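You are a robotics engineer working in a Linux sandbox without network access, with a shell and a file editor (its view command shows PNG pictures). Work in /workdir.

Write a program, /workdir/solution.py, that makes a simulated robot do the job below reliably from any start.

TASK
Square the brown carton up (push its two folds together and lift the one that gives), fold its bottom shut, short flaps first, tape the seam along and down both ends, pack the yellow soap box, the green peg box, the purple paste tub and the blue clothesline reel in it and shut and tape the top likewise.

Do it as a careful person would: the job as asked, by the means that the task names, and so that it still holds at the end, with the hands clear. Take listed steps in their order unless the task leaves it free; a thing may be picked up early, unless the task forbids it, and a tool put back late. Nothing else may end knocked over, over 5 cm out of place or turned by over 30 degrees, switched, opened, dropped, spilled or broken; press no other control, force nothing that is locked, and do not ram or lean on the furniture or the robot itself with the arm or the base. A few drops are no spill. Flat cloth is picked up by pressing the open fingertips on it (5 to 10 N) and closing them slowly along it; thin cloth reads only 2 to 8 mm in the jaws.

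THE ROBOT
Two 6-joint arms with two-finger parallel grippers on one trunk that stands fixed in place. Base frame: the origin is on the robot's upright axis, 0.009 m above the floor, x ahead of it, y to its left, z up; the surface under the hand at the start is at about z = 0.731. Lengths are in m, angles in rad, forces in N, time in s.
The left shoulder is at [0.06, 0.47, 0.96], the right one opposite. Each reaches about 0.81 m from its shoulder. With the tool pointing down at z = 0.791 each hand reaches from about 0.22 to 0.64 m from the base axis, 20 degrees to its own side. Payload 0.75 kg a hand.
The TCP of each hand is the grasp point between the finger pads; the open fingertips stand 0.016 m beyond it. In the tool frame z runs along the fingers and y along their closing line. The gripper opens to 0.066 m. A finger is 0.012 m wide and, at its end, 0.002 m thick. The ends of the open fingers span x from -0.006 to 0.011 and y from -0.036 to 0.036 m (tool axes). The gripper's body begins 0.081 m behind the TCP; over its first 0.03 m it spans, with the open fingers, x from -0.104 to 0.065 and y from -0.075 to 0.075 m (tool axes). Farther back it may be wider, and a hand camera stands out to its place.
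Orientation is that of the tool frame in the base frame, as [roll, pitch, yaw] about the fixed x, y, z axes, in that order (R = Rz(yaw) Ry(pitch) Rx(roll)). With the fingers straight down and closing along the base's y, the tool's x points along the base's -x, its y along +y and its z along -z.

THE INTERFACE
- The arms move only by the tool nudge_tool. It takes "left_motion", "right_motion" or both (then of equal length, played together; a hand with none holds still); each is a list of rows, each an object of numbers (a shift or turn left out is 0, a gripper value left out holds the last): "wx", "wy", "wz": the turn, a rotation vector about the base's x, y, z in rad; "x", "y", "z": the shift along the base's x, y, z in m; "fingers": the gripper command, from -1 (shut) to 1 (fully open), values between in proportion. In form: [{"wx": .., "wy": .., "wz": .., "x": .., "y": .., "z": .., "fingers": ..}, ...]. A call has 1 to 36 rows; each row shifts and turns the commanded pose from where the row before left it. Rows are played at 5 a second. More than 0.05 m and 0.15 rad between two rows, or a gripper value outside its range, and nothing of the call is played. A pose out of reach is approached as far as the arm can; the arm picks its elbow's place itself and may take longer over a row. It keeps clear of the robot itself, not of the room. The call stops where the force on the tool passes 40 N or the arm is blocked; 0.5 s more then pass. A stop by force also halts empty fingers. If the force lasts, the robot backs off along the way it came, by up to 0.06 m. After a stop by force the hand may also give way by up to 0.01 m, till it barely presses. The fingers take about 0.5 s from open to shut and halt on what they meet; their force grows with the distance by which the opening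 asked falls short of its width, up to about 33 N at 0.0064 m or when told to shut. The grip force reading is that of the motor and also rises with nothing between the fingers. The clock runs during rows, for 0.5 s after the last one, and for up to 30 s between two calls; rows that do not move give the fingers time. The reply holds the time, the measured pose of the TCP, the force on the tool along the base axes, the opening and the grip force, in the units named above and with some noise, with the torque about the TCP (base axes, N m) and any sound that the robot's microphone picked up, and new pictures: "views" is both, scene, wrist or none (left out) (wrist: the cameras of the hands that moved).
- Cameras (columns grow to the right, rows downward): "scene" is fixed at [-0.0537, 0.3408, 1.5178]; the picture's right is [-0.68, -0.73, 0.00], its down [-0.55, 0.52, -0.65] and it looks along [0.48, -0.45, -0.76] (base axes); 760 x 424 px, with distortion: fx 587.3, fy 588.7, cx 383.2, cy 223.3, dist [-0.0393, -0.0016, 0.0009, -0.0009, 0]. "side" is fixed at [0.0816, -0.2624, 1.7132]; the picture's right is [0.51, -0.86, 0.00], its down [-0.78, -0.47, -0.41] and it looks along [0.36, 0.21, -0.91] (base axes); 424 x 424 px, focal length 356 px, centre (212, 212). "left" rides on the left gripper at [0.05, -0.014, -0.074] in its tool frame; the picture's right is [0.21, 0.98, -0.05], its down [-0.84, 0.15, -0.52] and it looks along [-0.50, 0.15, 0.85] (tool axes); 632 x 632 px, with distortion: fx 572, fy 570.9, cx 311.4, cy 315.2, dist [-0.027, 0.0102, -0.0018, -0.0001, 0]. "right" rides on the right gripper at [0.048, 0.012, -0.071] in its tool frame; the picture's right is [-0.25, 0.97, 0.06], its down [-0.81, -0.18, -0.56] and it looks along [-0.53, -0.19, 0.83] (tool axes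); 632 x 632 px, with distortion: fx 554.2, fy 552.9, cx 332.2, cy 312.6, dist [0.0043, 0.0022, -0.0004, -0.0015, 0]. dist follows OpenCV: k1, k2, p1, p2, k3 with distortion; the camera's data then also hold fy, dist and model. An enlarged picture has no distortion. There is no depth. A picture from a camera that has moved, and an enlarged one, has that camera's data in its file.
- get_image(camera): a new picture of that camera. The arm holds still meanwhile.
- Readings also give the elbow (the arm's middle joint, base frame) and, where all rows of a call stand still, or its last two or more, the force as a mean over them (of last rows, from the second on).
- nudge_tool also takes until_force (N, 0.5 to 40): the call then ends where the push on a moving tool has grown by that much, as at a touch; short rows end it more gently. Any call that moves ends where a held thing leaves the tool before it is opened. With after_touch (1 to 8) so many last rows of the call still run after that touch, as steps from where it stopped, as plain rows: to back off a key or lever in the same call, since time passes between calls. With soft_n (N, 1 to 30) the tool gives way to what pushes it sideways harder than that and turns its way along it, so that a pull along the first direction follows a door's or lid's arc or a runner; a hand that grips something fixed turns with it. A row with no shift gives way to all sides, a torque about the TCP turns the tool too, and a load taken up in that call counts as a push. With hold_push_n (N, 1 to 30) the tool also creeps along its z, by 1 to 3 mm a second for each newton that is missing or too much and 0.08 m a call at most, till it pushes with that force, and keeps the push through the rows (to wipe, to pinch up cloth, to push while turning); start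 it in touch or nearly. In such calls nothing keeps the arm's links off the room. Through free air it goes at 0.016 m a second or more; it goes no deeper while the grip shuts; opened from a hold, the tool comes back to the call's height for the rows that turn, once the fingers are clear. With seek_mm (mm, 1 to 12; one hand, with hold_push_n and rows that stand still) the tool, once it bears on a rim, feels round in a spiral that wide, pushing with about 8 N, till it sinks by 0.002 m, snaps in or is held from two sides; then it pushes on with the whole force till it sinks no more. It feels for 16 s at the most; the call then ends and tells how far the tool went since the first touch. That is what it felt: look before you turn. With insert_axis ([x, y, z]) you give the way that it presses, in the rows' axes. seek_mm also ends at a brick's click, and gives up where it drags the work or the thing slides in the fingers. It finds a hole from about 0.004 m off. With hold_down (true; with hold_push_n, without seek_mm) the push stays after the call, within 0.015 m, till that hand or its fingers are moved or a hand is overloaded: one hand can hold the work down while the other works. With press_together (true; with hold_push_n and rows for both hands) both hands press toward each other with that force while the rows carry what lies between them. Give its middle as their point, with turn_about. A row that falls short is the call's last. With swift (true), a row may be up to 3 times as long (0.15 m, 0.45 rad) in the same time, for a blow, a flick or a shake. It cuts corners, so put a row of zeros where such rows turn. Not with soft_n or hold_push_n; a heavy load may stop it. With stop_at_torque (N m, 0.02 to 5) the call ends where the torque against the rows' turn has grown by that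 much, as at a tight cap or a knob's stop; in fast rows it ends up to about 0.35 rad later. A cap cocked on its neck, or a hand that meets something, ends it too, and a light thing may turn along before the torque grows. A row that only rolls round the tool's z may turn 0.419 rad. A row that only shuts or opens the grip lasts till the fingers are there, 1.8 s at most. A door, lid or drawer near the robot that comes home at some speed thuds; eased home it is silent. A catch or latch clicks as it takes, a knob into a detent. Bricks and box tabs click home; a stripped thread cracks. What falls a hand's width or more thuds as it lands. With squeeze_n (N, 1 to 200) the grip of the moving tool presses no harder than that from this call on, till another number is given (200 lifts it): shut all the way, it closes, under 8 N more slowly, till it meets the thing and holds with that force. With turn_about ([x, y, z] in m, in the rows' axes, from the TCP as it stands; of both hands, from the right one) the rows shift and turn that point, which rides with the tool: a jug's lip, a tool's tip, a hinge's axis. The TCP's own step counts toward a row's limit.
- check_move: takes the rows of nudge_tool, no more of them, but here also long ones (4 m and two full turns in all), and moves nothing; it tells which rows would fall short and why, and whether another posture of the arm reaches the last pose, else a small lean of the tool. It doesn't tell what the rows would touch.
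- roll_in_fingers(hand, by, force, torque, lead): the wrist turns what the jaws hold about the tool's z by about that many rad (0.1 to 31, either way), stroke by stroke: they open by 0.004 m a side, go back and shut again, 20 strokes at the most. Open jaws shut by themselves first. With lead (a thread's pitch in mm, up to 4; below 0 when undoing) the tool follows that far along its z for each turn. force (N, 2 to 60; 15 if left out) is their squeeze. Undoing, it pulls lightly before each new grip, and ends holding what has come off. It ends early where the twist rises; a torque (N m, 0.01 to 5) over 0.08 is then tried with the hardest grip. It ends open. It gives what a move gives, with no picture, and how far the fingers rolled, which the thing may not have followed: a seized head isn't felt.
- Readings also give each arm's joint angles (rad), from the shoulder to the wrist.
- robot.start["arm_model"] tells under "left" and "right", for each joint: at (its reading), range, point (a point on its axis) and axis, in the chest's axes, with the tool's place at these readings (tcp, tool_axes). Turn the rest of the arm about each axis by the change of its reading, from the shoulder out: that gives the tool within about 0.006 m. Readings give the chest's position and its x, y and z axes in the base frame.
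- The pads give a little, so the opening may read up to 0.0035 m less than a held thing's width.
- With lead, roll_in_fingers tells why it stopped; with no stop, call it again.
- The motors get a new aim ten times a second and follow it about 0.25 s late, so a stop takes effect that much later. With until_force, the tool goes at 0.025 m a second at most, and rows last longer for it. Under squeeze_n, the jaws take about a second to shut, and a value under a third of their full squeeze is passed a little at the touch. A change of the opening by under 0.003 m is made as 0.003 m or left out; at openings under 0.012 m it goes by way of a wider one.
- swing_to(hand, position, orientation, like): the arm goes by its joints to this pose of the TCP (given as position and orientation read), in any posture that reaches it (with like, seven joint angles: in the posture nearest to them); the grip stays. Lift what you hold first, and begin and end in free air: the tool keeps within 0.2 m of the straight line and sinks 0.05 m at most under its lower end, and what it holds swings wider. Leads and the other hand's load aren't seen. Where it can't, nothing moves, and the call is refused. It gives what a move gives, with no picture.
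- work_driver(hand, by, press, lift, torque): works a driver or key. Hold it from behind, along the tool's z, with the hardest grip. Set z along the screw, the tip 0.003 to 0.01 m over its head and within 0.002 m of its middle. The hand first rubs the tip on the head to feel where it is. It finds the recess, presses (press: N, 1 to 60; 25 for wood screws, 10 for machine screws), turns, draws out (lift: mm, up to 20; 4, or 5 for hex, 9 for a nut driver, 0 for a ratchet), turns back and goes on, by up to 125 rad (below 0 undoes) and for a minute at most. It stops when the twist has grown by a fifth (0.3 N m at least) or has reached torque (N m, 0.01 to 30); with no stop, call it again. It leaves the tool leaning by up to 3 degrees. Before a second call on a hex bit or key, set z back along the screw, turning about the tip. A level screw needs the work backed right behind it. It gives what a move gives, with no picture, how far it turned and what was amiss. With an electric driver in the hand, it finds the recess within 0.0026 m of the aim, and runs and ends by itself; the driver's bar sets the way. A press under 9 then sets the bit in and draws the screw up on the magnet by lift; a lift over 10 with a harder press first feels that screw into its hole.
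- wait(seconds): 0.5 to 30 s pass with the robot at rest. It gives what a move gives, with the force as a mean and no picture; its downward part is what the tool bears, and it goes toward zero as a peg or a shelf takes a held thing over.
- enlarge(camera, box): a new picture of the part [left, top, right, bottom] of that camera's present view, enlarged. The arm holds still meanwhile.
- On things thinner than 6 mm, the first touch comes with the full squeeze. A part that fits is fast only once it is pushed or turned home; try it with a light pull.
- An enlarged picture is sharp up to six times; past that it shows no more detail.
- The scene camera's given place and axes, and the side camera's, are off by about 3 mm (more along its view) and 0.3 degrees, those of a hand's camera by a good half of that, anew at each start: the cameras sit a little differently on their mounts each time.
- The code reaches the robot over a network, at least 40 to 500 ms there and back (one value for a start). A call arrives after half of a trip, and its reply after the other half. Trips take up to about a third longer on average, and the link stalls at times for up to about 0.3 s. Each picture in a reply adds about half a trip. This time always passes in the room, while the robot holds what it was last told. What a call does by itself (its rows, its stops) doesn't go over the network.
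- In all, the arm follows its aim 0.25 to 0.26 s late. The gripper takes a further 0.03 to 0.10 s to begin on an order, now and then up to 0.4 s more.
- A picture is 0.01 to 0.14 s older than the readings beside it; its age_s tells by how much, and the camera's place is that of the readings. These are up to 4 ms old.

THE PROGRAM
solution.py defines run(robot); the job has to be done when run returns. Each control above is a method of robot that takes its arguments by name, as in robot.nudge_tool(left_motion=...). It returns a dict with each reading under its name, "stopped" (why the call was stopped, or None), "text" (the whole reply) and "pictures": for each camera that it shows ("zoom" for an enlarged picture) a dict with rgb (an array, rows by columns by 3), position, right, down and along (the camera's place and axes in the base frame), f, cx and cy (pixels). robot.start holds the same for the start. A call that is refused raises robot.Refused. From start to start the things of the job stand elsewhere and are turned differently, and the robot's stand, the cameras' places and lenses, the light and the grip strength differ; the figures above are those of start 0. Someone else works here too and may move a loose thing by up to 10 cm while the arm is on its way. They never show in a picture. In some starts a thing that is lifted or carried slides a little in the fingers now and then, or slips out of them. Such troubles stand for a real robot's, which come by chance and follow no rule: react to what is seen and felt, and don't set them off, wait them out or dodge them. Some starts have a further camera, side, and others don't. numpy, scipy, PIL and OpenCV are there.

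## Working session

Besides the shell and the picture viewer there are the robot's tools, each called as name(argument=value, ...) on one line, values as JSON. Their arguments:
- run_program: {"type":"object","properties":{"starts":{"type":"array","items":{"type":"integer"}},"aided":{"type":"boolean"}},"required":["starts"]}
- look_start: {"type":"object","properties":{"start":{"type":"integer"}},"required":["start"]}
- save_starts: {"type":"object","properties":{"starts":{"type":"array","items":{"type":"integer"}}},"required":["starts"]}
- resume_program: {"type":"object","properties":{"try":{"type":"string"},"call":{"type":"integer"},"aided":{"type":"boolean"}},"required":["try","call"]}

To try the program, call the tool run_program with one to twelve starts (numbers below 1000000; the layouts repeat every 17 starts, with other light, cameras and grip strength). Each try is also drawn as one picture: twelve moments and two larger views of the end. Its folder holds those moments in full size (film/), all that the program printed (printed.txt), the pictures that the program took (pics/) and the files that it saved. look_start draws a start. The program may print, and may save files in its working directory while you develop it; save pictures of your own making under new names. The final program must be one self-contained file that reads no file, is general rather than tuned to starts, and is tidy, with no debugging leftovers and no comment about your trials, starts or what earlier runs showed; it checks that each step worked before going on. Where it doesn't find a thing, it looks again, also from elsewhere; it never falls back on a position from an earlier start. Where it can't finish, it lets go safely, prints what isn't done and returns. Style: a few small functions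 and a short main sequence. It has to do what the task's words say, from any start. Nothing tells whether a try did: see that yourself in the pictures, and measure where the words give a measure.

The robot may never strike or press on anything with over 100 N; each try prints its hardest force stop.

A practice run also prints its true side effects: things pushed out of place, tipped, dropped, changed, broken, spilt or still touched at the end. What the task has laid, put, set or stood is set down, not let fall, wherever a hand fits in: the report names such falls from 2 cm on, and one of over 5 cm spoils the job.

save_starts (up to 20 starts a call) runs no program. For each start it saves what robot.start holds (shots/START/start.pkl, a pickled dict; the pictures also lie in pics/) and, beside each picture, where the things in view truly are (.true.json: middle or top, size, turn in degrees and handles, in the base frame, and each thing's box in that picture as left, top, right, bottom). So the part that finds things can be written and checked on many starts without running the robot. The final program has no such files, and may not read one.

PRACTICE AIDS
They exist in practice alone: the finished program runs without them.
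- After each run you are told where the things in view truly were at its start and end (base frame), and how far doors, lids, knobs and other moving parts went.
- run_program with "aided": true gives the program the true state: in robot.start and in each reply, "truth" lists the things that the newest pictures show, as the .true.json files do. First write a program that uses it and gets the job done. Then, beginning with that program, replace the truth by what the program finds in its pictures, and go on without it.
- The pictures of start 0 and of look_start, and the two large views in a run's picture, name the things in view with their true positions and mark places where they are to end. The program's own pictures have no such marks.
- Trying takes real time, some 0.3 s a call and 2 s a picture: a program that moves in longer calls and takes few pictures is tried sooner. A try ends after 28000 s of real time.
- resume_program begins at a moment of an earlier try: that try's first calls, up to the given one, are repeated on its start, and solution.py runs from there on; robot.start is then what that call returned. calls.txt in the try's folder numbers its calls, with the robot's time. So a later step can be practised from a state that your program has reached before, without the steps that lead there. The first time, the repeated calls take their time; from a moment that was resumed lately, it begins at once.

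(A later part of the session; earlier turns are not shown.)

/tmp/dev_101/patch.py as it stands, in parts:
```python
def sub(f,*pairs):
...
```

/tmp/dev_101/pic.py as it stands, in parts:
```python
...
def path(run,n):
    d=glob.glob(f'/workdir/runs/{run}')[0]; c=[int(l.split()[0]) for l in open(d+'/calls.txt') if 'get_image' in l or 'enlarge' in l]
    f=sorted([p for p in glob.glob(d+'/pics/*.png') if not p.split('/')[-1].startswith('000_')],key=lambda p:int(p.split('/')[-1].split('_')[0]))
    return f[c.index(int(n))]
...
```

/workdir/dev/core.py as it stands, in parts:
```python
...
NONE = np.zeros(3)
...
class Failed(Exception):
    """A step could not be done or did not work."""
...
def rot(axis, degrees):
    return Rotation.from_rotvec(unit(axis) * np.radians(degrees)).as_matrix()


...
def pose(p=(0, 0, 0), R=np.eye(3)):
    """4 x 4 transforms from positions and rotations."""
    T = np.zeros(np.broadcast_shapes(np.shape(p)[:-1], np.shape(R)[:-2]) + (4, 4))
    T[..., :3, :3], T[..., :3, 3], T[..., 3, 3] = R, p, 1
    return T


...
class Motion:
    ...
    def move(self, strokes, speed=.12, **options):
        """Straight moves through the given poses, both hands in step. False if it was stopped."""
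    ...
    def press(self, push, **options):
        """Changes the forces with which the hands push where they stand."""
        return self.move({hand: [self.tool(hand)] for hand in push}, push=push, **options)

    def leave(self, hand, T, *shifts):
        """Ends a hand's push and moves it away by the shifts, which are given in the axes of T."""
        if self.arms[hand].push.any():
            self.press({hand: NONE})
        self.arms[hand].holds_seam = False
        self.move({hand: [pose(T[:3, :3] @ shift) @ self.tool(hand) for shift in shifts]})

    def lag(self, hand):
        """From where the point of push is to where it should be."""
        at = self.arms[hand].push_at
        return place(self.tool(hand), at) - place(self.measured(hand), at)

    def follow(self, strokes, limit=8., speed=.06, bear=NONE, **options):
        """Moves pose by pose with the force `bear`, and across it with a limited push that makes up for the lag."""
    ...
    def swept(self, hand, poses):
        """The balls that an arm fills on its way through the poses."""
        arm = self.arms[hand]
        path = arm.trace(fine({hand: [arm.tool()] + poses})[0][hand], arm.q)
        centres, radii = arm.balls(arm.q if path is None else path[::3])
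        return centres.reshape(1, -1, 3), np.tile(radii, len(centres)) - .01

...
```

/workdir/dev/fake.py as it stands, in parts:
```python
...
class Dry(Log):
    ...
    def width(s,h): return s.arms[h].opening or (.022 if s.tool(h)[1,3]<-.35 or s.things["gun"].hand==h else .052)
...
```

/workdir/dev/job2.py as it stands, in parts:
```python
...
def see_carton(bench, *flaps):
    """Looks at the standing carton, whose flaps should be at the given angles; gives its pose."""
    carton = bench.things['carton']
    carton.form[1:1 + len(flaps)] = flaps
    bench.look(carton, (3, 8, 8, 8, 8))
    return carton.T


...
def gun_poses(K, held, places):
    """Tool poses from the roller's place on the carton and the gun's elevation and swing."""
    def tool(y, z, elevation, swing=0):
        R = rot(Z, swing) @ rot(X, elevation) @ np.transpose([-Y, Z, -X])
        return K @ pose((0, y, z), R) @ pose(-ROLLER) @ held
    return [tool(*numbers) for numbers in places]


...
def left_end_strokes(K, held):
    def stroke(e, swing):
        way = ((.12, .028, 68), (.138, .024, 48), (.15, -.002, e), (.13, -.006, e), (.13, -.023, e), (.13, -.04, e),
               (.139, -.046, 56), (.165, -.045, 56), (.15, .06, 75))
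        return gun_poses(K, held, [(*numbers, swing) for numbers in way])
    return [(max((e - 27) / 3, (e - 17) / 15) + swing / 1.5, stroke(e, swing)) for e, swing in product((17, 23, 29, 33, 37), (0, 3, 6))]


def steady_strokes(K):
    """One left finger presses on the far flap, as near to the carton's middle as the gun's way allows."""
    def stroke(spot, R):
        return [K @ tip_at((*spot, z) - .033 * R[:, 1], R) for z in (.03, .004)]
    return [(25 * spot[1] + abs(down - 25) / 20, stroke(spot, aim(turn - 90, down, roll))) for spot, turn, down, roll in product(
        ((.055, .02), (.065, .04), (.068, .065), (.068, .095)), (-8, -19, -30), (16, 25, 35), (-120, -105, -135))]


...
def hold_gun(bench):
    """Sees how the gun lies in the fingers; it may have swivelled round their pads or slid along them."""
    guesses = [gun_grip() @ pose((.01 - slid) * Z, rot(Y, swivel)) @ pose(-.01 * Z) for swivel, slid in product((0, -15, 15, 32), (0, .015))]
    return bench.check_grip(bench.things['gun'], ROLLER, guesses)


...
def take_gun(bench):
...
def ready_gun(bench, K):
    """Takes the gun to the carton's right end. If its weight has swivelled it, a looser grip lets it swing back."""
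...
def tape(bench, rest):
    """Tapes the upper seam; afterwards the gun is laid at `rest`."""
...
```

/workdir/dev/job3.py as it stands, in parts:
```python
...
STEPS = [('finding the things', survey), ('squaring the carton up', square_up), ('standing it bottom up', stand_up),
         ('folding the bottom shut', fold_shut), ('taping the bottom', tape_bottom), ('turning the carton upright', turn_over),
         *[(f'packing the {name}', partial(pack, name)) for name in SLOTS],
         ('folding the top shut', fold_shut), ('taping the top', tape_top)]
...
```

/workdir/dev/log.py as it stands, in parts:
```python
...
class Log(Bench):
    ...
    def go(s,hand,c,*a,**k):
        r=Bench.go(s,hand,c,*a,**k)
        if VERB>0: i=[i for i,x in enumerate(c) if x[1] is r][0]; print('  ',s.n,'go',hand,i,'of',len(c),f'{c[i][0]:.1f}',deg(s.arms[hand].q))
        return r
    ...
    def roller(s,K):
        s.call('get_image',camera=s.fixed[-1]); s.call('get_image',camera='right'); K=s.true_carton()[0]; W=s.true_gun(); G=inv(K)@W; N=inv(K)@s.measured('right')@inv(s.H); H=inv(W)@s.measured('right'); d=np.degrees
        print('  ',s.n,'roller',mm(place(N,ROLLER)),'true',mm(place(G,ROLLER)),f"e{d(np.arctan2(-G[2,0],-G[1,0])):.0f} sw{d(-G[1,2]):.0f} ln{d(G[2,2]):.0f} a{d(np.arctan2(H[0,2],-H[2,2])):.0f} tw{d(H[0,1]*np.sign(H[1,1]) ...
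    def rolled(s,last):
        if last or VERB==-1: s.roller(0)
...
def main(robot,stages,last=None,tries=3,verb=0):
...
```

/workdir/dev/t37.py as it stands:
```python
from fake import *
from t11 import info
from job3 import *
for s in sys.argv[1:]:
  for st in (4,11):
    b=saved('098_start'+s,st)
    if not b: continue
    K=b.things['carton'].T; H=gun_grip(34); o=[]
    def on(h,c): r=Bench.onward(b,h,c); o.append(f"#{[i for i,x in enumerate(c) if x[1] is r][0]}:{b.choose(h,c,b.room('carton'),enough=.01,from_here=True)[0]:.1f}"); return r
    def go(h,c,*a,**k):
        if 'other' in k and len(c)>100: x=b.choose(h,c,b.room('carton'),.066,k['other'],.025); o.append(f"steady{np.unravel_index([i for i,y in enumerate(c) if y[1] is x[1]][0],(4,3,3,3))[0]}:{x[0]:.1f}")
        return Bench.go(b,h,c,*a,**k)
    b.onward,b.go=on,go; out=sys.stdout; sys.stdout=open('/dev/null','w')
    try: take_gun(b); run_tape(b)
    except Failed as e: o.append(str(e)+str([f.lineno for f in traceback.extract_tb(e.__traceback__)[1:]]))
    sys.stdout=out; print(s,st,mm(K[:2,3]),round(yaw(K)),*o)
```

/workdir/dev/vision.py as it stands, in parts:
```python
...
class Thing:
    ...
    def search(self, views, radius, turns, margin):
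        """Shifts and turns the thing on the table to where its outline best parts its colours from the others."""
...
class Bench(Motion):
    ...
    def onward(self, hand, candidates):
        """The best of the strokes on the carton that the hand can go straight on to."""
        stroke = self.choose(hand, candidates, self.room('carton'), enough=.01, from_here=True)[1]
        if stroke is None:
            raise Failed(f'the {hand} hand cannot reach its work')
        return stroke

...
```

```bash
cd /workdir && grep -i -H "reach" runs/09[0-9]*/log.txt runs/08[0-9]*/log.txt | cut -c1-190 | tail -20; ls runs/*/st -d | wc -l; grep -l "done: taping the top" runs/*/log.txt | wc -l
```

```text
runs/093_start26/log.txt:[126] left hand out of reach, approached as far as the arm can: row 12 (row 12: the arm would meet the other arm; short by 0.015 m and 0.087 rad)
runs/093_start26/log.txt:[127] left hand out of reach, approached as far as the arm can: row 1 (row 1: the arm would meet the other arm; short by 0.018 m and 0.105 rad)
runs/094_start17/log.txt:!! 443 the right hand cannot reach its work ['tape_bottom:398', 'tape:300', 'run_tape:253', 'onward:429']
runs/098_start29/log.txt:[751] right hand out of reach, approached as far as the arm can: row 1 (row 1: the arm would meet the robot's body; short by 0.004 m and 0.017 rad)
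runs/088_start21/log.txt:[139] left hand out of reach, approached as far as the arm can: row 10 (row 10: the arm would meet the robot's body; short by 0.012 m and 0.0 rad)
runs/088_start21/log.txt:[177] left hand out of reach, approached as far as the arm can: row 3 (row 3: the arm would meet the robot's body; short by 0.005 m and 0.035 rad)
runs/088_start21/log.txt:[203] left hand out of reach, approached as far as the arm can: row 4 (row 4: the arm would meet the robot's body; short by 0.004 m and 0.0 rad)
runs/088_start21/log.txt:[213] left hand out of reach, approached as far as the arm can: row 1 (row 1: the arm would meet the robot's body; short by 0.011 m and 0.052 rad)
runs/088_start21/log.txt:[222] left hand out of reach, approached as far as the arm can: row 1 (row 1: the arm would meet the robot's body; short by 0.033 m and 0.035 rad)
runs/088_start21/log.txt:[251] left hand out of reach, approached as far as the arm can: row 1 (row 1: the arm would meet the robot's body; short by 0.025 m and 0.017 rad)
runs/088_start21/log.txt:!! 604 a pose is out of reach ['pack:130', 'put_in:115', 'pick:65', 'follow:357', 'move:330']
runs/088_start21/log.txt:[614] left hand out of reach, approached as far as the arm can: row 20 (row 20: the arm would meet the other arm; short by 0.021 m and 0.052 rad)
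runs/088_start21/log.txt:[615] left hand out of reach, approached as far as the arm can: row 1 (row 1: the arm would meet the other arm; short by 0.034 m and 0.052 rad)
runs/088_start21/log.txt:[616] left hand out of reach, approached as far as the arm can: row 1 (row 1: the arm would meet the other arm; short by 0.033 m and 0.035 rad)
runs/088_start21/log.txt:[619] right hand out of reach, approached as far as the arm can: row 1 (row 1: the arm would meet the other arm; short by 0.018 m and 0.0 rad)
runs/088_start21/log.txt:[620] left hand out of reach, approached as far as the arm can: row 3 (row 3: the arm would meet the other arm; short by 0.018 m and 0.07 rad)
runs/088_start21/log.txt:[621] left hand out of reach, approached as far as the arm can: row 1 (row 1: the arm would meet the other arm; short by 0.035 m and 0.087 rad)
runs/088_start21/log.txt:[622] left hand out of reach, approached as far as the arm can: row 1 (row 1: the arm would meet the other arm; short by 0.039 m and 0.105 rad)
runs/088_start21/log.txt:!! 1053 the right hand cannot reach its work ['tape_top:382', 'tape:280', 'run_tape:231', 'onward:414']
115
9
```

```bash
cd /workdir && dev/stub 5 1 -1 && cat solution.py && du -sh /tmp/dump; df -h /tmp /workdir | tail -2
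```

```text
import sys; sys.path.insert(0,'/workdir/dev')
from log import main
import job3
def run(robot): main(robot,job3.STEPS,5,1,-1)
7.0G	/tmp/dump
/dev/vda        252G   17G   65G  21% /
/dev/vda        252G   17G   65G  21% /
```

resume_program(try="098_start32", call=297, aided=true)

```text
start 32: the program ran to its end; ended at 865 s after 167 calls; force stops 0; side effects: none; picture: runs/102_start32/film.png
truly, at the start (base frame, m): brown carton middle [0.375, -0.163, 0.741], turned -93.0 degrees; yellow soap box middle [0.276, 0.077, 0.768], turned 104.0 degrees; brown carton inside top [0.33, -0.161, 0.828], turned -93.0 degrees; green peg box middle [0.362, 0.127, 0.77], turned -40.0 degrees; purple paste tub middle [0.457, 0.09, 0.77], turned 47.0 degrees; blue clothesline reel middle [0.4, 0.178, 0.771], turned -71.0 degrees; goods board middle [0.36, 0.12, 0.746], turned -68.0 degrees; brown carton left bottom flap middle [0.287, -0.124, 0.748], turned to 0.0 degrees (shut 90.0, open 0.0); brown carton left wall middle [0.377, -0.128, 0.748], turned to 2.0 degrees (shut 90.0, open 0.0); brown carton front bottom flap middle [0.281, -0.159, 0.741], turned to 0.0 degrees (shut 90.0, open 0.0); brown carton left top flap middle [0.467, -0.133, 0.748], turned to 0.0 degrees (shut 90.0, open 0.0); brown carton front top flap middle [0.469, -0.168, 0.741], turned to 0.0 degrees (shut 90.0, open 0.0); brown carton back bottom flap middle [0.273, -0.328, 0.751], turned to 0.0 degrees (shut 90.0, open 0.0); brown carton back wall middle [0.366, -0.333, 0.751], turned to 178.0 degrees (shut 90.0, open 0.0); brown carton back top flap middle [0.46, -0.338, 0.751], turned to 0.0 degrees (shut 90.0, open 0.0); carton leaflet middle [0.694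, -0.122, 0.872], turned -87.0 degrees
truly, at the end (base frame, m): brown carton middle [0.264, -0.273, 0.876], turned -71.0 degrees; yellow soap box middle [0.276, 0.077, 0.768], turned 104.0 degrees; brown carton inside top [0.346, -0.245, 0.921], turned -71.0 degrees; green peg box middle [0.362, 0.127, 0.77], turned -40.0 degrees; purple paste tub middle [0.457, 0.09, 0.77], turned 47.0 degrees; blue clothesline reel middle [0.4, 0.178, 0.771], turned -71.0 degrees; brown carton right bottom flap middle [0.374, -0.323, 0.92], turned to 94.0 degrees (shut 90.0, open 0.0); brown carton right wall middle [0.386, -0.364, 0.876], turned to 87.7 degrees (shut 90.0, open 0.0); brown carton front bottom flap middle [0.305, -0.259, 0.926], turned to 90.2 degrees (shut 90.0, open 0.0); brown carton back bottom flap middle [0.389, -0.238, 0.926], turned to 90.2 degrees (shut 90.0, open 0.0); brown carton left wall middle [0.308, -0.133, 0.876], turned to 87.7 degrees (shut 90.0, open 0.0); brown carton right top flap middle [0.386, -0.364, 0.786], turned to 0.0 degrees (shut 90.0, open 0.0); red tape gun middle [0.48, -0.655, 0.768], turned 48.0 degrees; brown carton left bottom flap middle [0.32, -0.174, 0.923], turned to 89.9 degrees (shut 90.0, open 0.0); brown carton back wall middle [0.43, -0.224, 0.876], turned to 92.3 degrees (shut 90.0, open 0.0); brown carton left top flap middle [0.308, -0.133, 0.786], turned to 0.0 degrees (shut 90.0, open 0.0)
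truly, parts that move: brown carton left bottom flap turns from 90 (shut) to 0 (open) degrees: 0 at the start, 0 to 90 on the way, 89.9 at the end; brown carton left wall turns from 90 (shut) to 0 (open) degrees: 2 at the start, 2 to 87.7 on the way, 87.7 at the end; brown carton front bottom flap turns from 90 (shut) to 0 (open) degrees: 0 at the start, 0 to 90.3 on the way, 90.2 at the end; brown carton left top flap turns from 90 (shut) to 0 (open) degrees: 0 at the start, 0 to 0 on the way, 0 at the end; brown carton front top flap turns from 90 (shut) to 0 (open) degrees: 0 at the start, 0 to 1.8 on the way, 1.5 at the end; brown carton back bottom flap turns from 90 (shut) to 0 (open) degrees: 0 at the start, 0 to 90.3 on the way, 90.2 at the end; brown carton back wall turns from 90 (shut) to 0 (open) degrees: 178 at the start, 92.3 to 178 on the way, 92.3 at the end; brown carton back top flap turns from 90 (shut) to 0 (open) degrees: 0 at the start, 0 to 0.4 on the way, 0.4 at the end
!! 462 the tape has a gap ['tape_bottom:516', 'tape:419', 'check_tape:409']
FAILED 464 taping the bottom
```

```bash
cd /workdir && dev/l 102_start32
```

```text
place gun [ 421. -744.] 49 1.2 [0.  0.5 0.2]
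303 gun q0.89 (372 -643)48 err (-4 5 2)(-2 2 2)
314 held(38 1 -12)a36 w22 gun q0.87 (470 -532)47 err (-5 7 -3)(-2 -1 -5)
320 held(38 -6 -5)a35 w22 gun q0.87 (415 -462)-162 err (-3 2 -3)(-5 4 -2)
323 carton q0.98 (345 -246)18 err (-2 2 -3) r(0 0 -1) -2/-2 91/90 90/90 91/90 94/94
4N-7t3 4N-6t6 4N-9t9 4N-7t11 r 5N-8t12    331 roller (13 -99 -29) true (3 -139 -35) e85 sw5 ln2 a32 tw12 rl5 w24.9 F[-1.5  5.7 0.1]
4N-4t12 5N-0t14    335 roller (10 -95 -19) true (-1 -138 -24) e86 sw6 ln3 a31 tw12 rl6 w25.2 F[ 2.1  4.6 -4.7]
4N-0t14    338 roller (9 -94 1) true (-6 -139 -4) e85 sw9 ln4 a31 tw12 rl9 w25.2 F[ 2.3  4.2 -2.3]
343 carton q0.87 (345 -246)18 err (-1 2 -3) r(0 0 -1) -2/-2 91/90 90/90 90/90 93/94
347 held(34 -6 -7)a39 w22 gun q0.81 (404 -439)-161 err (-1 1 -2)(-5 7 -4)
r 5N4t0    352 roller (-3 -98 12) true (0 -104 14) e101 sw0 ln1 a39 tw0 rl0 w21.9 F[0.   0.3 -2.8]
r 6N1t0    355 roller (-2 -71 11) true (1 -76 13) e101 sw0 ln0 a39 tw0 rl0 w21.9 F[ 0.4  1.  -3.5]
6N2t0 r 8N3t0    359 roller (0 -47 10) true (2 -50 13) e102 sw-1 ln0 a39 tw0 rl0 w21.9 F[  3.4   0.1 -10. ]
r 7N3t0    362 roller (1 -25 9) true (3 -27 13) e102 sw-1 ln0 a39 tw-1 rl0 w21.9 F[ 0.1  0.8 -6.1]
r 6N4t1    367 roller (-4 -5 8) true (-3 -5 14) e102 sw0 ln1 a39 tw-1 rl0 w22.0 F[ 0.2  1.2 -5. ]
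r 6N4t1    370 roller (1 24 9) true (3 22 14) e101 sw-1 ln1 a39 tw-1 rl0 w22.0 F[-1.8  0.5 -2.9]
r 6N4t1    373 roller (0 46 9) true (1 47 15) e101 sw-1 ln1 a39 tw-1 rl0 w22.0 F[0.3  1.1 -4.4]
r 6N4t1    376 roller (0 72 8) true (3 70 14) e101 sw-2 ln1 a39 tw-1 rl-1 w22.0 F[ 1.8 0.9 -4.9]
r 6N4t1    379 roller (1 93 8) true (2 92 14) e100 sw-1 ln1 a39 tw-1 rl0 w22.0 F[ 2.3  1.1 -5.6]
r 6N4t1    382 roller (1 116 9) true (1 115 13) e100 sw-1 ln1 a39 tw-1 rl0 w22.0 F[ 0.3  0.9 -5.7]
387 carton q0.98 (343 -247)17 err (-4 1 -1) r(0 0 -1) -1/-2 89/90 90/90 88/90 93/94
391 held(38 -2 -9)a39 w22 gun q0.81 (331 -201)-162 err (-4 2 0)(-8 5 0)
2N-11t8 4N-8t9 3N-8t15    401 roller (8 113 15) true (9 136 -11) e42 sw-10 ln-5 a35 tw-11 rl-9 w25.5 F[ 1.2 -3.3  0.7]
0N-8t14    404 roller (14 113 13) true (12 135 -12) e42 sw-12 ln-5 a35 tw-10 rl-9 w25.4 F[ 0.9 0.1  0.4]
0N-14t13    407 roller (14 120 -10) true (14 143 -36) e43 sw-12 ln-5 a35 tw-11 rl-9 w25.1 F[0.5 1.1 0.3]
415 held(33 -3 -10)a45 w23 gun q0.79 (287 -82)-166 err (-3 1 0)(-3 4 -2)
[416] snap    420 held(32 -5 -8)a43 w22 gun q0.75 (505 -645)48 err (-17 2 1)(0 13 7)
429 gun q0.86 (426 -732)48 err (-5 4 2)(-3 3 2)
436 carton q0.98 (344 -245)18 err (-3 4 0) r(0 0 0) -2/-2 91/90 90/90 91/90 93/94
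tint 53 54 54 53 53 54 54 54 54 54 55 55 55 55 55 55 56 56 57 55 56 1 0 0 0
446 carton q0.95 (344 -246)18 err (-3 3 3) r(0 0 0) -1/-2 89/90 90/90 88/90 93/94
tint 53 55 54 53 53 54 54 54 54 55 55 55 55 55 56 55 56 56 57 55 56 1 0 0 0
458 carton q0.98 (342 -246)19 err (-5 3 4) r(0 0 0) -2/-2 88/90 90/90 88/90 92/94
tint 55 55 54 54 54 54 55 55 55 56 56 57 57 57 57 57 58 57 57 62 64 12 0 0 0
!! 462 the tape has a gap ['tape_bottom:516', 'tape:419', 'check_tape:409']
FAILED 464 taping the bottom
```

```bash
cd /workdir; rm -f /tmp/dump/0[0-8]* /tmp/dump/09[0-4]*; du -sh /tmp/dump
```

```text
7.2G	/tmp/dump
```

```bash
cd /workdir/dev && cat patch.py && cat > p.py <<'E'
from patch import sub
sub('job2',
('def right_end_strokes','def top_strokes'),
'''def right_end_strokes(K, held):
    way = ((-.16, .03), (-.156, -.031), (-.13, -.043), (-.152, -.003), (-.13, -.014), (-.152, 0), (-.14, .034))
    return [((130 - e) / 10, gun_poses(K, held, [(y, z, e) for y, z in way])) for e in (130, 120, 108)]


''',
('def roll(','def ready_gun'),
'''def roll(bench, normal, force, most, poses):
    """Leads the roller through the poses on a face; gives at how many of them tape was heard to unroll.

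    Where none is heard, it goes deeper till it presses with `most`. If the gun twists in the jaws, which prises them open,
    the wrist makes up for that.
    """
    def twisted():
        return np.clip((bench.width('right') - .0218) / .00025, 0, 15)

    arm, sunk, laid = bench.arms['right'], 0, 0
    for T in poses:
        bench.heard, lever = '', np.cross(Z, arm.push_at) @ (normal @ T[:3, :3])
        for _ in range(8):
            turn = twisted()
            bench.follow(dict(right=[pose(sunk * normal) @ T @ pose(R=rot(Z, turn * np.sign(lever)))]), 3, .04, force * normal)
            give, short = normal @ arm.give() @ normal, bench.lag('right') @ normal
            felt, slack = force + short / give, np.radians(twisted() - turn) * abs(lever)
            print(f'{felt:.0f}N{(sunk - short - slack) * 1e3:.0f}t{turn:.0f}>{twisted():.0f}', end=' ')  # dev
            if 'rip' in bench.heard or felt > most or twisted() == 15 or sunk - short - slack > .016:
                sunk -= max((felt - most + 1) * give, 0)
                break
            sunk += np.clip(1.5 * give - short, .002, .011) - slack
        laid += 'rip' in bench.heard
        bench.rolled(T is poses[-1])  # dev
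    return laid


''',
'''    bench.move(dict(right=end[:2]))
    roll(bench, held, K[:3, 1], 4.5, 6.5, end[2:5])
    bench.move(dict(right=end[5:6]), .05, push=dict(right=NONE))
''',
'''    bench.move(dict(right=end[:2]))
    for on, off in (end[2:4], end[4:6]):
        roll(bench, K[:3, 1], 4.5, 6.5, [on])
        bench.move(dict(right=[off]), .05, push=dict(right=NONE))
''',
'roll(bench, held, -Z, 6.5','roll(bench, -Z, 6.5','roll(bench, held, -Z, 7','roll(bench, -Z, 7','roll(bench, held, -K','roll(bench, -K',
'(.13, -.006, e), (.13, -.023, e), (.13, -.04, e)','(.13, -.01, e), (.13, -.026, e), (.13, -.042, e)')
E
python3 p.py && python3 t37.py 26 27 30 31 32
```

```text
def sub(f,*pairs):
    f='/workdir/dev/'+f+'.py'; s=open(f).read()
    for a,b in zip(pairs[::2],pairs[1::2]):
        if isinstance(a,tuple):
            assert s.count(a[0])==1,(f,a[0],s.count(a[0])); i=s.index(a[0]); j=s.index(a[1],i+1) if a[1] else len(s); s=s[:i]+b+s[j:]
        else:
            assert s.count(a)==1,(f,a,s.count(a)); s=s.replace(a,b)
    open(f,'w').write(s)
26 4 (348 -228) 18 #0:0.0 #0:0.0 #3:0.8 steady2:2.3
26 11 (424 -177) 24 #0:0.0 #6:5.4 #6:1.1 steady2:2.3
27 4 (340 -236) 17 #0:0.0 #0:0.0 #3:0.6 steady3:2.5
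27 11 (398 -232) 19 #0:0.0 #6:4.5 #3:0.5 steady3:3.3
30 4 (316 -218) 19 #0:0.0 #0:0.0 #6:0.8 steady1:1.5
30 11 (390 -199) 24 #0:0.0 #6:5.1 #6:1.6 steady2:1.7
31 4 (370 -232) 21 #0:0.0 #0:0.0 #0:0.0 steady3:2.4
32 4 (344 -245) 18 #0:0.0 #0:0.0 #0:0.0 steady3:2.4
```

resume_program(try="098_start32", call=297, aided=true)

```text
start 32: the program ran to its end; ended at 863 s after 162 calls; force stops 0; side effects: none; picture: runs/103_start32/film.png
truly, at the start (base frame, m): brown carton middle [0.375, -0.163, 0.741], turned -93.0 degrees; yellow soap box middle [0.276, 0.077, 0.768], turned 104.0 degrees; brown carton inside top [0.33, -0.161, 0.828], turned -93.0 degrees; green peg box middle [0.362, 0.127, 0.77], turned -40.0 degrees; purple paste tub middle [0.457, 0.09, 0.77], turned 47.0 degrees; blue clothesline reel middle [0.4, 0.178, 0.771], turned -71.0 degrees; goods board middle [0.36, 0.12, 0.746], turned -68.0 degrees; brown carton left bottom flap middle [0.287, -0.124, 0.748], turned to 0.0 degrees (shut 90.0, open 0.0); brown carton left wall middle [0.377, -0.128, 0.748], turned to 2.0 degrees (shut 90.0, open 0.0); brown carton front bottom flap middle [0.281, -0.159, 0.741], turned to 0.0 degrees (shut 90.0, open 0.0); brown carton left top flap middle [0.467, -0.133, 0.748], turned to 0.0 degrees (shut 90.0, open 0.0); brown carton front top flap middle [0.469, -0.168, 0.741], turned to 0.0 degrees (shut 90.0, open 0.0); brown carton back bottom flap middle [0.273, -0.328, 0.751], turned to 0.0 degrees (shut 90.0, open 0.0); brown carton back wall middle [0.366, -0.333, 0.751], turned to 178.0 degrees (shut 90.0, open 0.0); brown carton back top flap middle [0.46, -0.338, 0.751], turned to 0.0 degrees (shut 90.0, open 0.0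); carton leaflet middle [0.694, -0.122, 0.872], turned -87.0 degrees
truly, at the end (base frame, m): brown carton middle [0.285, -0.312, 0.876], turned -67.0 degrees; yellow soap box middle [0.276, 0.077, 0.768], turned 104.0 degrees; brown carton inside top [0.365, -0.278, 0.921], turned -67.0 degrees; green peg box middle [0.362, 0.127, 0.77], turned -40.0 degrees; purple paste tub middle [0.457, 0.09, 0.77], turned 47.0 degrees; blue clothesline reel middle [0.4, 0.178, 0.771], turned -71.0 degrees; brown carton right bottom flap middle [0.398, -0.353, 0.92], turned to 93.9 degrees (shut 90.0, open 0.0); brown carton right wall middle [0.414, -0.393, 0.876], turned to 87.7 degrees (shut 90.0, open 0.0); brown carton front bottom flap middle [0.325, -0.295, 0.926], turned to 90.2 degrees (shut 90.0, open 0.0); brown carton back bottom flap middle [0.407, -0.267, 0.926], turned to 90.2 degrees (shut 90.0, open 0.0); red tape gun middle [0.477, -0.66, 0.768], turned 49.0 degrees; brown carton left wall middle [0.318, -0.169, 0.876], turned to 87.7 degrees (shut 90.0, open 0.0); brown carton right top flap middle [0.414, -0.393, 0.786], turned to 0.0 degrees (shut 90.0, open 0.0); brown carton left bottom flap middle [0.333, -0.209, 0.923], turned to 89.9 degrees (shut 90.0, open 0.0); brown carton back wall middle [0.447, -0.25, 0.876], turned to 92.3 degrees (shut 90.0, open 0.0); brown carton left top flap middle [0.318, -0.169, 0.786], turned to 0.0 degrees (shut 90.0, open 0.0)
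truly, parts that move: brown carton left bottom flap turns from 90 (shut) to 0 (open) degrees: 0 at the start, 0 to 90 on the way, 89.9 at the end; brown carton left wall turns from 90 (shut) to 0 (open) degrees: 2 at the start, 2 to 87.7 on the way, 87.7 at the end; brown carton front bottom flap turns from 90 (shut) to 0 (open) degrees: 0 at the start, 0 to 90.3 on the way, 90.2 at the end; brown carton left top flap turns from 90 (shut) to 0 (open) degrees: 0 at the start, 0 to 0 on the way, 0 at the end; brown carton front top flap turns from 90 (shut) to 0 (open) degrees: 0 at the start, 0 to 1.8 on the way, 1.3 at the end; brown carton back bottom flap turns from 90 (shut) to 0 (open) degrees: 0 at the start, 0 to 90.3 on the way, 90.2 at the end; brown carton back wall turns from 90 (shut) to 0 (open) degrees: 178 at the start, 92.3 to 178 on the way, 92.3 at the end; brown carton back top flap turns from 90 (shut) to 0 (open) degrees: 0 at the start, 0 to 0.3 on the way, -0 at the end
!! 457 the tape has a gap ['tape_bottom:520', 'tape:423', 'check_tape:413']
FAILED 459 taping the bottom
```

```bash
cd /workdir && dev/l 103_start32 320 345;  dev/l 103_start32 378 440
```

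```text
322 held(41 -7 -6)a34 w22 gun q0.87 (450 -568)-161 err (-3 2 -2)(-3 6 -2)
325 carton q0.98 (345 -246)18 err (-2 2 -2) r(0 0 -1) -2/-2 92/90 90/90 91/90 94/94
r 4N-6t0>4    329 roller (-4 -125 -44) true (-3 -138 -52) e126 sw0 ln0 a34 tw4 rl1 w22.9 F[ 3.4  5.1 -2.3]
r 4N-4t1>4    333 roller (-4 -124 -14) true (0 -139 -25) e126 sw-1 ln-1 a35 tw5 rl2 w22.8 F[ 2.6  4.6 0.8]
338 carton q0.88 (346 -246)18 err (-1 2 -3) r(0 0 -1) -2/-2 91/90 90/90 90/90 93/94
342 held(38 -7 -7)a37 w22 gun q0.81 (441 -546)-162 err (-4 3 -3)(-4 6 -3)
4N4t0>0 r 8N5t0>0    348 roller (-2 -99 9) true (3 -97 14) e103 sw1 ln-1 a37 tw0 rl1 w21.9 F[ 3.9  1.5 -7.3]
r 8N4t0>1    351 roller (0 -73 6) true (3 -68 14) e104 sw0 ln0 a36 tw-1 rl0 w22.0 F[ 3.1  0.8 -9.4]
r 7N5t1>1    354 roller (0 -52 5) true (3 -45 14) e104 sw0 ln0 a36 tw-2 rl0 w22.1 F[ 0.9  0.7 -7.3]
r 8N4t1>2    357 roller (-1 -30 5) true (1 -21 14) e105 sw0 ln0 a36 tw-2 rl-1 w22.3 F[  5.2   1.1 -12.6]
r 5N4t2>2    362 roller (-6 -9 5) true (-2 0 14) e103 sw1 ln0 a37 tw-2 rl0 w22.2 F[ 0.8  2.  -4.8]
6N4t2>1 r 8N4t1>2    366 roller (4 21 5) true (5 28 13) e104 sw0 ln0 a36 tw-1 rl0 w22.2 F[ 1.2 -1.  -7.1]
r 7N5t2>6    369 roller (0 40 1) true (3 58 14) e106 sw0 ln0 a36 tw-5 rl0 w23.2 F[ 0.1 0.7 -6.4]
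r 8N5t6>7    372 roller (0 53 0) true (-2 73 13) e104 sw4 ln0 a36 tw-6 rl1 w23.5 F[ 4.2 -2.2 -8.1]
r 8N6t7>8    375 roller (0 71 0) true (-3 96 14) e103 sw4 ln0 a35 tw-7 rl1 w23.7 F[ 1.8 0.6 -7.7]
r 4N16t8>7    378 roller (-5 128 -9) true (8 134 -5) e96 sw4 ln-4 a41 tw-1 rl2 w23.6 F[ 1.8 -1.2 -4.6]
383 carton q0.97 (356 -276)19 err (-3 2 -2) r(0 0 -1) -2/-2 89/90 90/90 88/90 93/94
387 held(41 -3 -9)a40 w22 gun q0.76 (327 -202)-157 err (-3 2 1)(-8 4 2)
2N-3t0>8 r 3N-5t8>15    396 roller (-1 122 5) true (-9 137 -29) e21 sw-8 ln-3 a35 tw-12 rl-10 w25.8 F[ 0.1 -3.2  2.5]
4N2t15>15    399 roller (0 123 16) true (-15 138 -26) e18 sw-11 ln-1 a33 tw-14 rl-11 w26.6 F[ 0.3 -3.7  1.1]
4N2t15>15    402 roller (-1 122 -3) true (-16 138 -43) e17 sw-11 ln-1 a33 tw-13 rl-11 w26.6 F[ 0.6 -3.5  0.3]
410 held(41 -2 -11)a46 w23 gun q0.77 (292 -111)-163 err (-4 3 4)(-5 2 2)
[411] snap    415 held(36 -3 -14)a47 w22 gun q0.78 (509 -643)48 err (-12 7 1)(-3 3 1)
424 gun q0.86 (424 -736)49 err (-5 6 3)(-3 4 3)
431 carton q0.97 (361 -279)23 err (-4 2 3) r(0 0 0) -2/-2 90/90 90/90 88/90 93/94
tint 54 53 52 52 52 52 52 52 53 54 54 54 55 55 55 55 55 55 55 38 37 6 1 64 45
```

```bash
cd /workdir && cat > /tmp/g.py <<'E'
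import glob,re
for f in sorted(glob.glob('runs/0[89]*/log.txt')):
    for l in open(f):
        m=re.search(r'roller \((.*?)\) true \((-?\d+) (-?\d+) (-?\d+)\)(.*)',l)
        if m and int(m.group(3))>125:
            print(f[5:16].replace('_start',':'),re.sub(r' +',' ',re.sub(r'\[\d+\] ','',l[:m.start()]).replace('rip','r'))[-60:],m.group(2),m.group(3),m.group(4),m.group(5)[:40])
E
python3 /tmp/g.py | tail -32
```

```text
088:25 r +0.0 r +0.0 867  -14 130 2 
088:25 r +0.0 r +1.5 snap, r +1.0 874  -20 138 -65 
089:24 r +0.0 r 825  -4 133 10 
089:24 +0.0 829  -4 133 10 
089:24  832  -19 155 1 
089:24  837  -21 141 -14 
089:24  842  -22 140 -15 
089:24  847  -27 142 -17 
089:24  852  -29 143 -19 
089:24 +4.5 857  -32 142 -30 
089:24 +4.0 862  -32 142 -55 
089:24 +3.5 866  -32 141 -55 
095:17 r 4N1 4N3 6N9 r 8N17 7N19 6N19 442  -16 136 -63 
098:26 r, r 4N0 4N4 386  -19 129 11 
098:26 r 4N1 4N3 6N4 8N4 7N9 r 6N15 395  -30 130 -56 
098:26 r 4N-1 4N-2 6N-2 8N-1 7N-1 r, snap, r 6N-0 932  -18 137 -48 
098:27 r 4N-3 4N-2 r 6N-2 6N-2 7N-0 r 6N1 323  -8 135 -48 
098:27 r 4N-2 4N-1 r 6N1 6N3 r 7N10 snap, r 6N14 812  -19 136 -61 
098:28 r 4N4 r 4N3 326  -2 126 11 
098:29 r 4N1 r 4N3 4N5 r 6N10 6N12 7N15 811  -7 134 -60 
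098:30 r 4N1 r 4N2 4N3 6N6 8N12 7N17 421  -4 136 -78 
098:30 r 4N-1 r 4N-0 559  -5 126 14 
098:30 r 4N-1 4N-1 r 6N0 6N-0 7N2 r 6N4 568  -4 135 -45 
098:30 r 4N-2 4N-2 6N-2 r 8N4 7N11 6N15 1087  -26 138 -55 
098:31 r 4N-1 r 4N2 315  -3 129 10 
098:31 4N2 4N5 423  -2 134 10 
098:31 r 4N-1 4N3 530  3 138 9 
098:32 r 4N-2 4N5 366  -4 127 5 
098:32 r 4N1 r 4N2 4N4 r 6N9 6N13 7N20 375  -27 128 -64 
098:32 r 4N-1 4N8 515  -15 133 1 
098:32 r 4N1 4N2 6N8 r 8N17 7N23 6N27 524  -23 126 -61 
098:32 4N3 4N8 669  -28 134 7 
```

```bash
cd /workdir/dev && cat > p.py <<'E'
from patch import sub
sub('job2',
'(-.156, -.031), (-.13, -.043), (-.152, -.003), (-.13, -.014), (-.152, 0)','(-.156, -.026), (-.13, -.038), (-.152, .002), (-.13, -.009), (-.152, 0)',
('def top_strokes','def left_end_strokes'),
'''def top_strokes(K, held):
    way = [(-.1, .034), (-.1, .018)] + [(y, .0145) for y in np.linspace(-.075, .11, 9)]
    return [(abs(e - 92) / 6, gun_poses(K, held, [(y, z, e) for y, z in way])) for e in (92, 85, 99, 76)]


''',
'turn * np.sign(lever)','turn * np.clip(lever / .05, -1, 1)',
('def run_tape','def tape_tints'),
'''def tape_right_end(bench):
    held = ready_gun(bench, bench.things['carton'].T)
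    K = see_carton(bench)
    end = bench.onward('right', right_end_strokes(K, held))
    bench.move(dict(right=end[:2]))
    for on, off in (end[2:4], end[4:6]):
        roll(bench, K[:3, 1], 4.5, 6.5, [on])
        bench.move(dict(right=[off]), .05, push=dict(right=NONE))
    bench.move(dict(right=end[6:]), .05)


def tape_seam(bench):
    """Runs the gun along the seam; the left hand leaves it once the tape holds the flaps."""
    K, held = see_carton(bench), hold_gun(bench)
    top = bench.onward('right', top_strokes(K, held))
    bench.follow(dict(right=top[:1] * 2), 3)
    if roll(bench, -Z, 6.5, 11, top[1:5]) < 2:
        raise Failed('the tape does not stick')
    bench.leave('left', K, (0, 0, .04), (.12, .15, .1))
    roll(bench, -Z, 7, 11, top[5:])
    bench.leave('right', K, .015 * Z)


def tape_left_end(bench):
    """Runs the gun down the left end while the left hand steadies the carton, and cuts the tape."""
    K, held = see_carton(bench), hold_gun(bench)
    end = bench.onward('right', left_end_strokes(K, held))
    steady = bench.go('left', steady_strokes(K), .066, enough=.025, other=bench.swept('right', end[:-1]))
    bench.follow(dict(left=steady[1:]), 3)
    bench.press(dict(left=bench.arms['left'].push - 14 * Z))
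    bench.move(dict(right=end[:2]), .06)
    bench.follow(dict(right=end[2:3]), 2, .05)
    roll(bench, -K[:3, 1], 4.5, 7, end[3:6])
    bench.move(dict(right=end[6:7]), .05, push=dict(right=NONE))
    bench.move(dict(right=end[7:8]), .05)
    bench.leave('left', K, (0, 0, .04), (.12, .15, .1))
    bench.move(dict(right=end[8:]), .08)


''',
'    run_tape(bench)\n','    tape_right_end(bench)\n    tape_seam(bench)\n    tape_left_end(bench)\n')
sub('t37','run_tape(b)','tape_right_end(b); tape_seam(b); tape_left_end(b)')
E
python3 p.py && cat > x1.py <<'E'
from log import *
from job3 import *
def upto(b): take_gun(b); tape_right_end(b); tape_seam(b)
def tw(b): return max(b.width('right')-.0218,0)/.00025
def taps(b,plan):
    K, held = see_carton(b), hold_gun(b); end = b.onward('right', left_end_strokes(K, held))
    steady = b.go('left', steady_strokes(K), .066, enough=.025, other=b.swept('right', end[:-1]))
    b.follow(dict(left=steady[1:]), 3); b.press(dict(left=b.arms['left'].push - 14 * Z))
    for e,z,speed,deep in plan:
        P=lambda *a: gun_poses(K,held,a)
        b.move(dict(right=P((.16,.03,68)))); held=hold_gun(b)
        b.move(dict(right=P((.165,z+.012,e))),.06); b.follow(dict(right=P((.165,z+.012,e))),2); print('plan',e,z,speed,deep,'t',round(tw(b))); b.roller(0)
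        for d in deep:
            b.heard=''; b.move(dict(right=P((.1345-d,z,e))),speed); print(d,f"t{tw(b):.0f}",end=' '); b.roller(0)
            b.move(dict(right=P((.165,z+.012,e))),.08)
            if 'rip' in b.heard: break
    b.move(dict(right=P((.17,.06,68))))
E
cat > ../solution.py <<'E'
import sys; sys.path.insert(0,'/workdir/dev')
from x1 import *
def run(robot): main(robot,STEPS[:4]+[('upto',upto),('taps',lambda b: taps(b,[(29,-.01,.17,(.006,.012,.02)),(29,-.035,.1,(.006,.012,.02)),(29,-.06,.05,(.012,.02,.028))]))],6,1,-1)
E
```

```text
(no output)
```

resume_program(try="098_start32", call=297, aided=true)

```text
start 32: the program ran to its end; ended at 812 s after 127 calls; force stops 0; side effects: none; picture: runs/104_start32/film.png
truly, at the start (base frame, m): brown carton middle [0.375, -0.163, 0.741], turned -93.0 degrees; yellow soap box middle [0.276, 0.077, 0.768], turned 104.0 degrees; brown carton inside top [0.33, -0.161, 0.828], turned -93.0 degrees; green peg box middle [0.362, 0.127, 0.77], turned -40.0 degrees; purple paste tub middle [0.457, 0.09, 0.77], turned 47.0 degrees; blue clothesline reel middle [0.4, 0.178, 0.771], turned -71.0 degrees; goods board middle [0.36, 0.12, 0.746], turned -68.0 degrees; brown carton left bottom flap middle [0.287, -0.124, 0.748], turned to 0.0 degrees (shut 90.0, open 0.0); brown carton left wall middle [0.377, -0.128, 0.748], turned to 2.0 degrees (shut 90.0, open 0.0); brown carton front bottom flap middle [0.281, -0.159, 0.741], turned to 0.0 degrees (shut 90.0, open 0.0); brown carton left top flap middle [0.467, -0.133, 0.748], turned to 0.0 degrees (shut 90.0, open 0.0); brown carton front top flap middle [0.469, -0.168, 0.741], turned to 0.0 degrees (shut 90.0, open 0.0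); brown carton back bottom flap middle [0.273, -0.328, 0.751], turned to 0.0 degrees (shut 90.0, open 0.0); brown carton back wall middle [0.366, -0.333, 0.751], turned to 178.0 degrees (shut 90.0, open 0.0); brown carton back top flap middle [0.46, -0.338, 0.751], turned to 0.0 degrees (shut 90.0, open 0.0); carton leaflet middle [0.694, -0.122, 0.872], turned -87.0 degrees
truly, at the end (base frame, m): brown carton middle [0.267, -0.283, 0.876], turned -71.0 degrees; yellow soap box middle [0.276, 0.077, 0.768], turned 104.0 degrees; brown carton inside top [0.349, -0.254, 0.921], turned -71.0 degrees; green peg box middle [0.362, 0.127, 0.77], turned -40.0 degrees; purple paste tub middle [0.457, 0.09, 0.77], turned 47.0 degrees; blue clothesline reel middle [0.4, 0.178, 0.771], turned -71.0 degrees; red tape gun middle [0.424, -0.559, 0.768], turned 48.0 degrees; brown carton left bottom flap middle [0.322, -0.184, 0.923], turned to 89.9 degrees (shut 90.0, open 0.0); brown carton left wall middle [0.309, -0.142, 0.876], turned to 87.7 degrees (shut 90.0, open 0.0); brown carton back bottom flap middle [0.392, -0.246, 0.927], turned to 90.1 degrees (shut 90.0, open 0.0); brown carton back wall middle [0.433, -0.231, 0.876], turned to 92.3 degrees (shut 90.0, open 0.0); brown carton front bottom flap middle [0.308, -0.269, 0.927], turned to 90.1 degrees (shut 90.0, open 0.0); brown carton right wall middle [0.39, -0.372, 0.876], turned to 87.7 degrees (shut 90.0, open 0.0); brown carton left top flap middle [0.309, -0.142, 0.786], turned to -0.0 degrees (shut 90.0, open 0.0); brown carton right bottom flap middle [0.377, -0.331, 0.92], turned to 93.7 degrees (shut 90.0, open 0.0); brown carton back top flap middle [0.433, -0.231, 0.782], turned to -0.4 degrees (shut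 90.0, open 0.0)
truly, parts that move: brown carton left bottom flap turns from 90 (shut) to 0 (open) degrees: 0 at the start, 0 to 90 on the way, 89.9 at the end; brown carton left wall turns from 90 (shut) to 0 (open) degrees: 2 at the start, 2 to 87.7 on the way, 87.7 at the end; brown carton front bottom flap turns from 90 (shut) to 0 (open) degrees: 0 at the start, 0 to 90.3 on the way, 90.1 at the end; brown carton left top flap turns from 90 (shut) to 0 (open) degrees: 0 at the start, 0 to 0 on the way, -0 at the end; brown carton front top flap turns from 90 (shut) to 0 (open) degrees: 0 at the start, 0 to 1.8 on the way, 1.3 at the end; brown carton back bottom flap turns from 90 (shut) to 0 (open) degrees: 0 at the start, 0 to 90.3 on the way, 90.1 at the end; brown carton back wall turns from 90 (shut) to 0 (open) degrees: 178 at the start, 92.3 to 178 on the way, 92.3 at the end; brown carton back top flap turns from 90 (shut) to 0 (open) degrees: 0 at the start, -0.4 to 0.1 on the way, -0.4 at the end
!! 400 a pose is out of reach ['<lambda>:3', 'taps:12', 'move:334']
FAILED 424 taps
```

```bash
cd /workdir && dev/l 104_start32 326 | sed 's/roller ([^)]*) true//'
```

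```text
341 carton q0.89 (345 -246)18 err (-1 2 -3) r(0 0 0) -2/-2 91/90 90/90 90/90 93/94
345 held(36 -6 -10)a39 w23 gun q0.76 (437 -541)-156 err (-4 4 -4)(-4 5 -3)
4N5t0>0 7N6t0>0 8N7t0>0 8N9t0>0 [352] snap, rip 8N9t0>2    354  (12 -73 14) e100 sw-7 ln-1 a40 tw-2 rl-1 w22.2 F[ 1.   0.9 -8.8]
r 8N10t2>4    357  (10 -40 13) e102 sw-7 ln0 a39 tw-5 rl-1 w22.8 F[ 0.4  1.1 -8.5]
r 8N11t4>5    360  (8 -18 14) e102 sw-6 ln0 a39 tw-6 rl-1 w23.0 F[ 0.2 0.1 -8.7]
r 8N11t5>5    363  (8 4 13) e102 sw-5 ln0 a39 tw-6 rl-1 w23.1 F[0.6 -1.2 -7.3]
3N9t6>5 r 7N11t5>5    369  (7 29 13) e101 sw-5 ln1 a39 tw-6 rl-2 w23.1 F[ 3.2 -1.  -6.9]
r 8N10t5>5    372  (8 47 14) e101 sw-6 ln1 a38 tw-6 rl-2 w23.1 F[ 3.3 0.5 -7.4]
r 7N10t5>5    375  (7 70 14) e101 sw-6 ln1 a38 tw-6 rl-2 w23.1 F[ 2.   0.4 -7.6]
r 7N11t5>5    378  (6 96 14) e101 sw-5 ln1 a39 tw-6 rl-1 w23.1 F[ 1.9 0.2 -5.6]
r 4N17t5>5    381  (5 129 7) e101 sw-7 ln3 a38 tw-6 rl-3 w23.1 F[ 1.6 0.6 -4.4]
[382] snap 3N23t5>1    384  (19 133 -5) e95 sw-2 ln-5 a45 tw-1 rl2 w22.0 F[ 2.8 0.7  0.4]
== 386 done: upto
389 carton q0.98 (347 -260)18 err (-3 2 -1) r(0 0 0) -2/-2 89/90 90/90 89/90 93/94
393 held(36 -7 -10)a44 w22 gun q0.69 (321 -181)-168 err (0 0 -2)(-12 3 -4)
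400 held(35 -2 -11)a47 w22 gun q0.85 (274 -52)-158 err (-2 0 -2)(-2 4 -5)
!! 400 a pose is out of reach ['<lambda>:3', 'taps:12', 'move:334']
405 held(36 -1 -11)a46 w22 gun q0.85 (274 -51)-158 err (-2 1 -2)(-4 3 -4)
411 held(36 -4 -13)a47 w22 gun q0.85 (459 -540)45 err (-11 8 -1)(-1 1 -1)
420 gun q0.85 (372 -635)48 err (-3 5 2)(-1 5 2)
FAILED 424 taps
```

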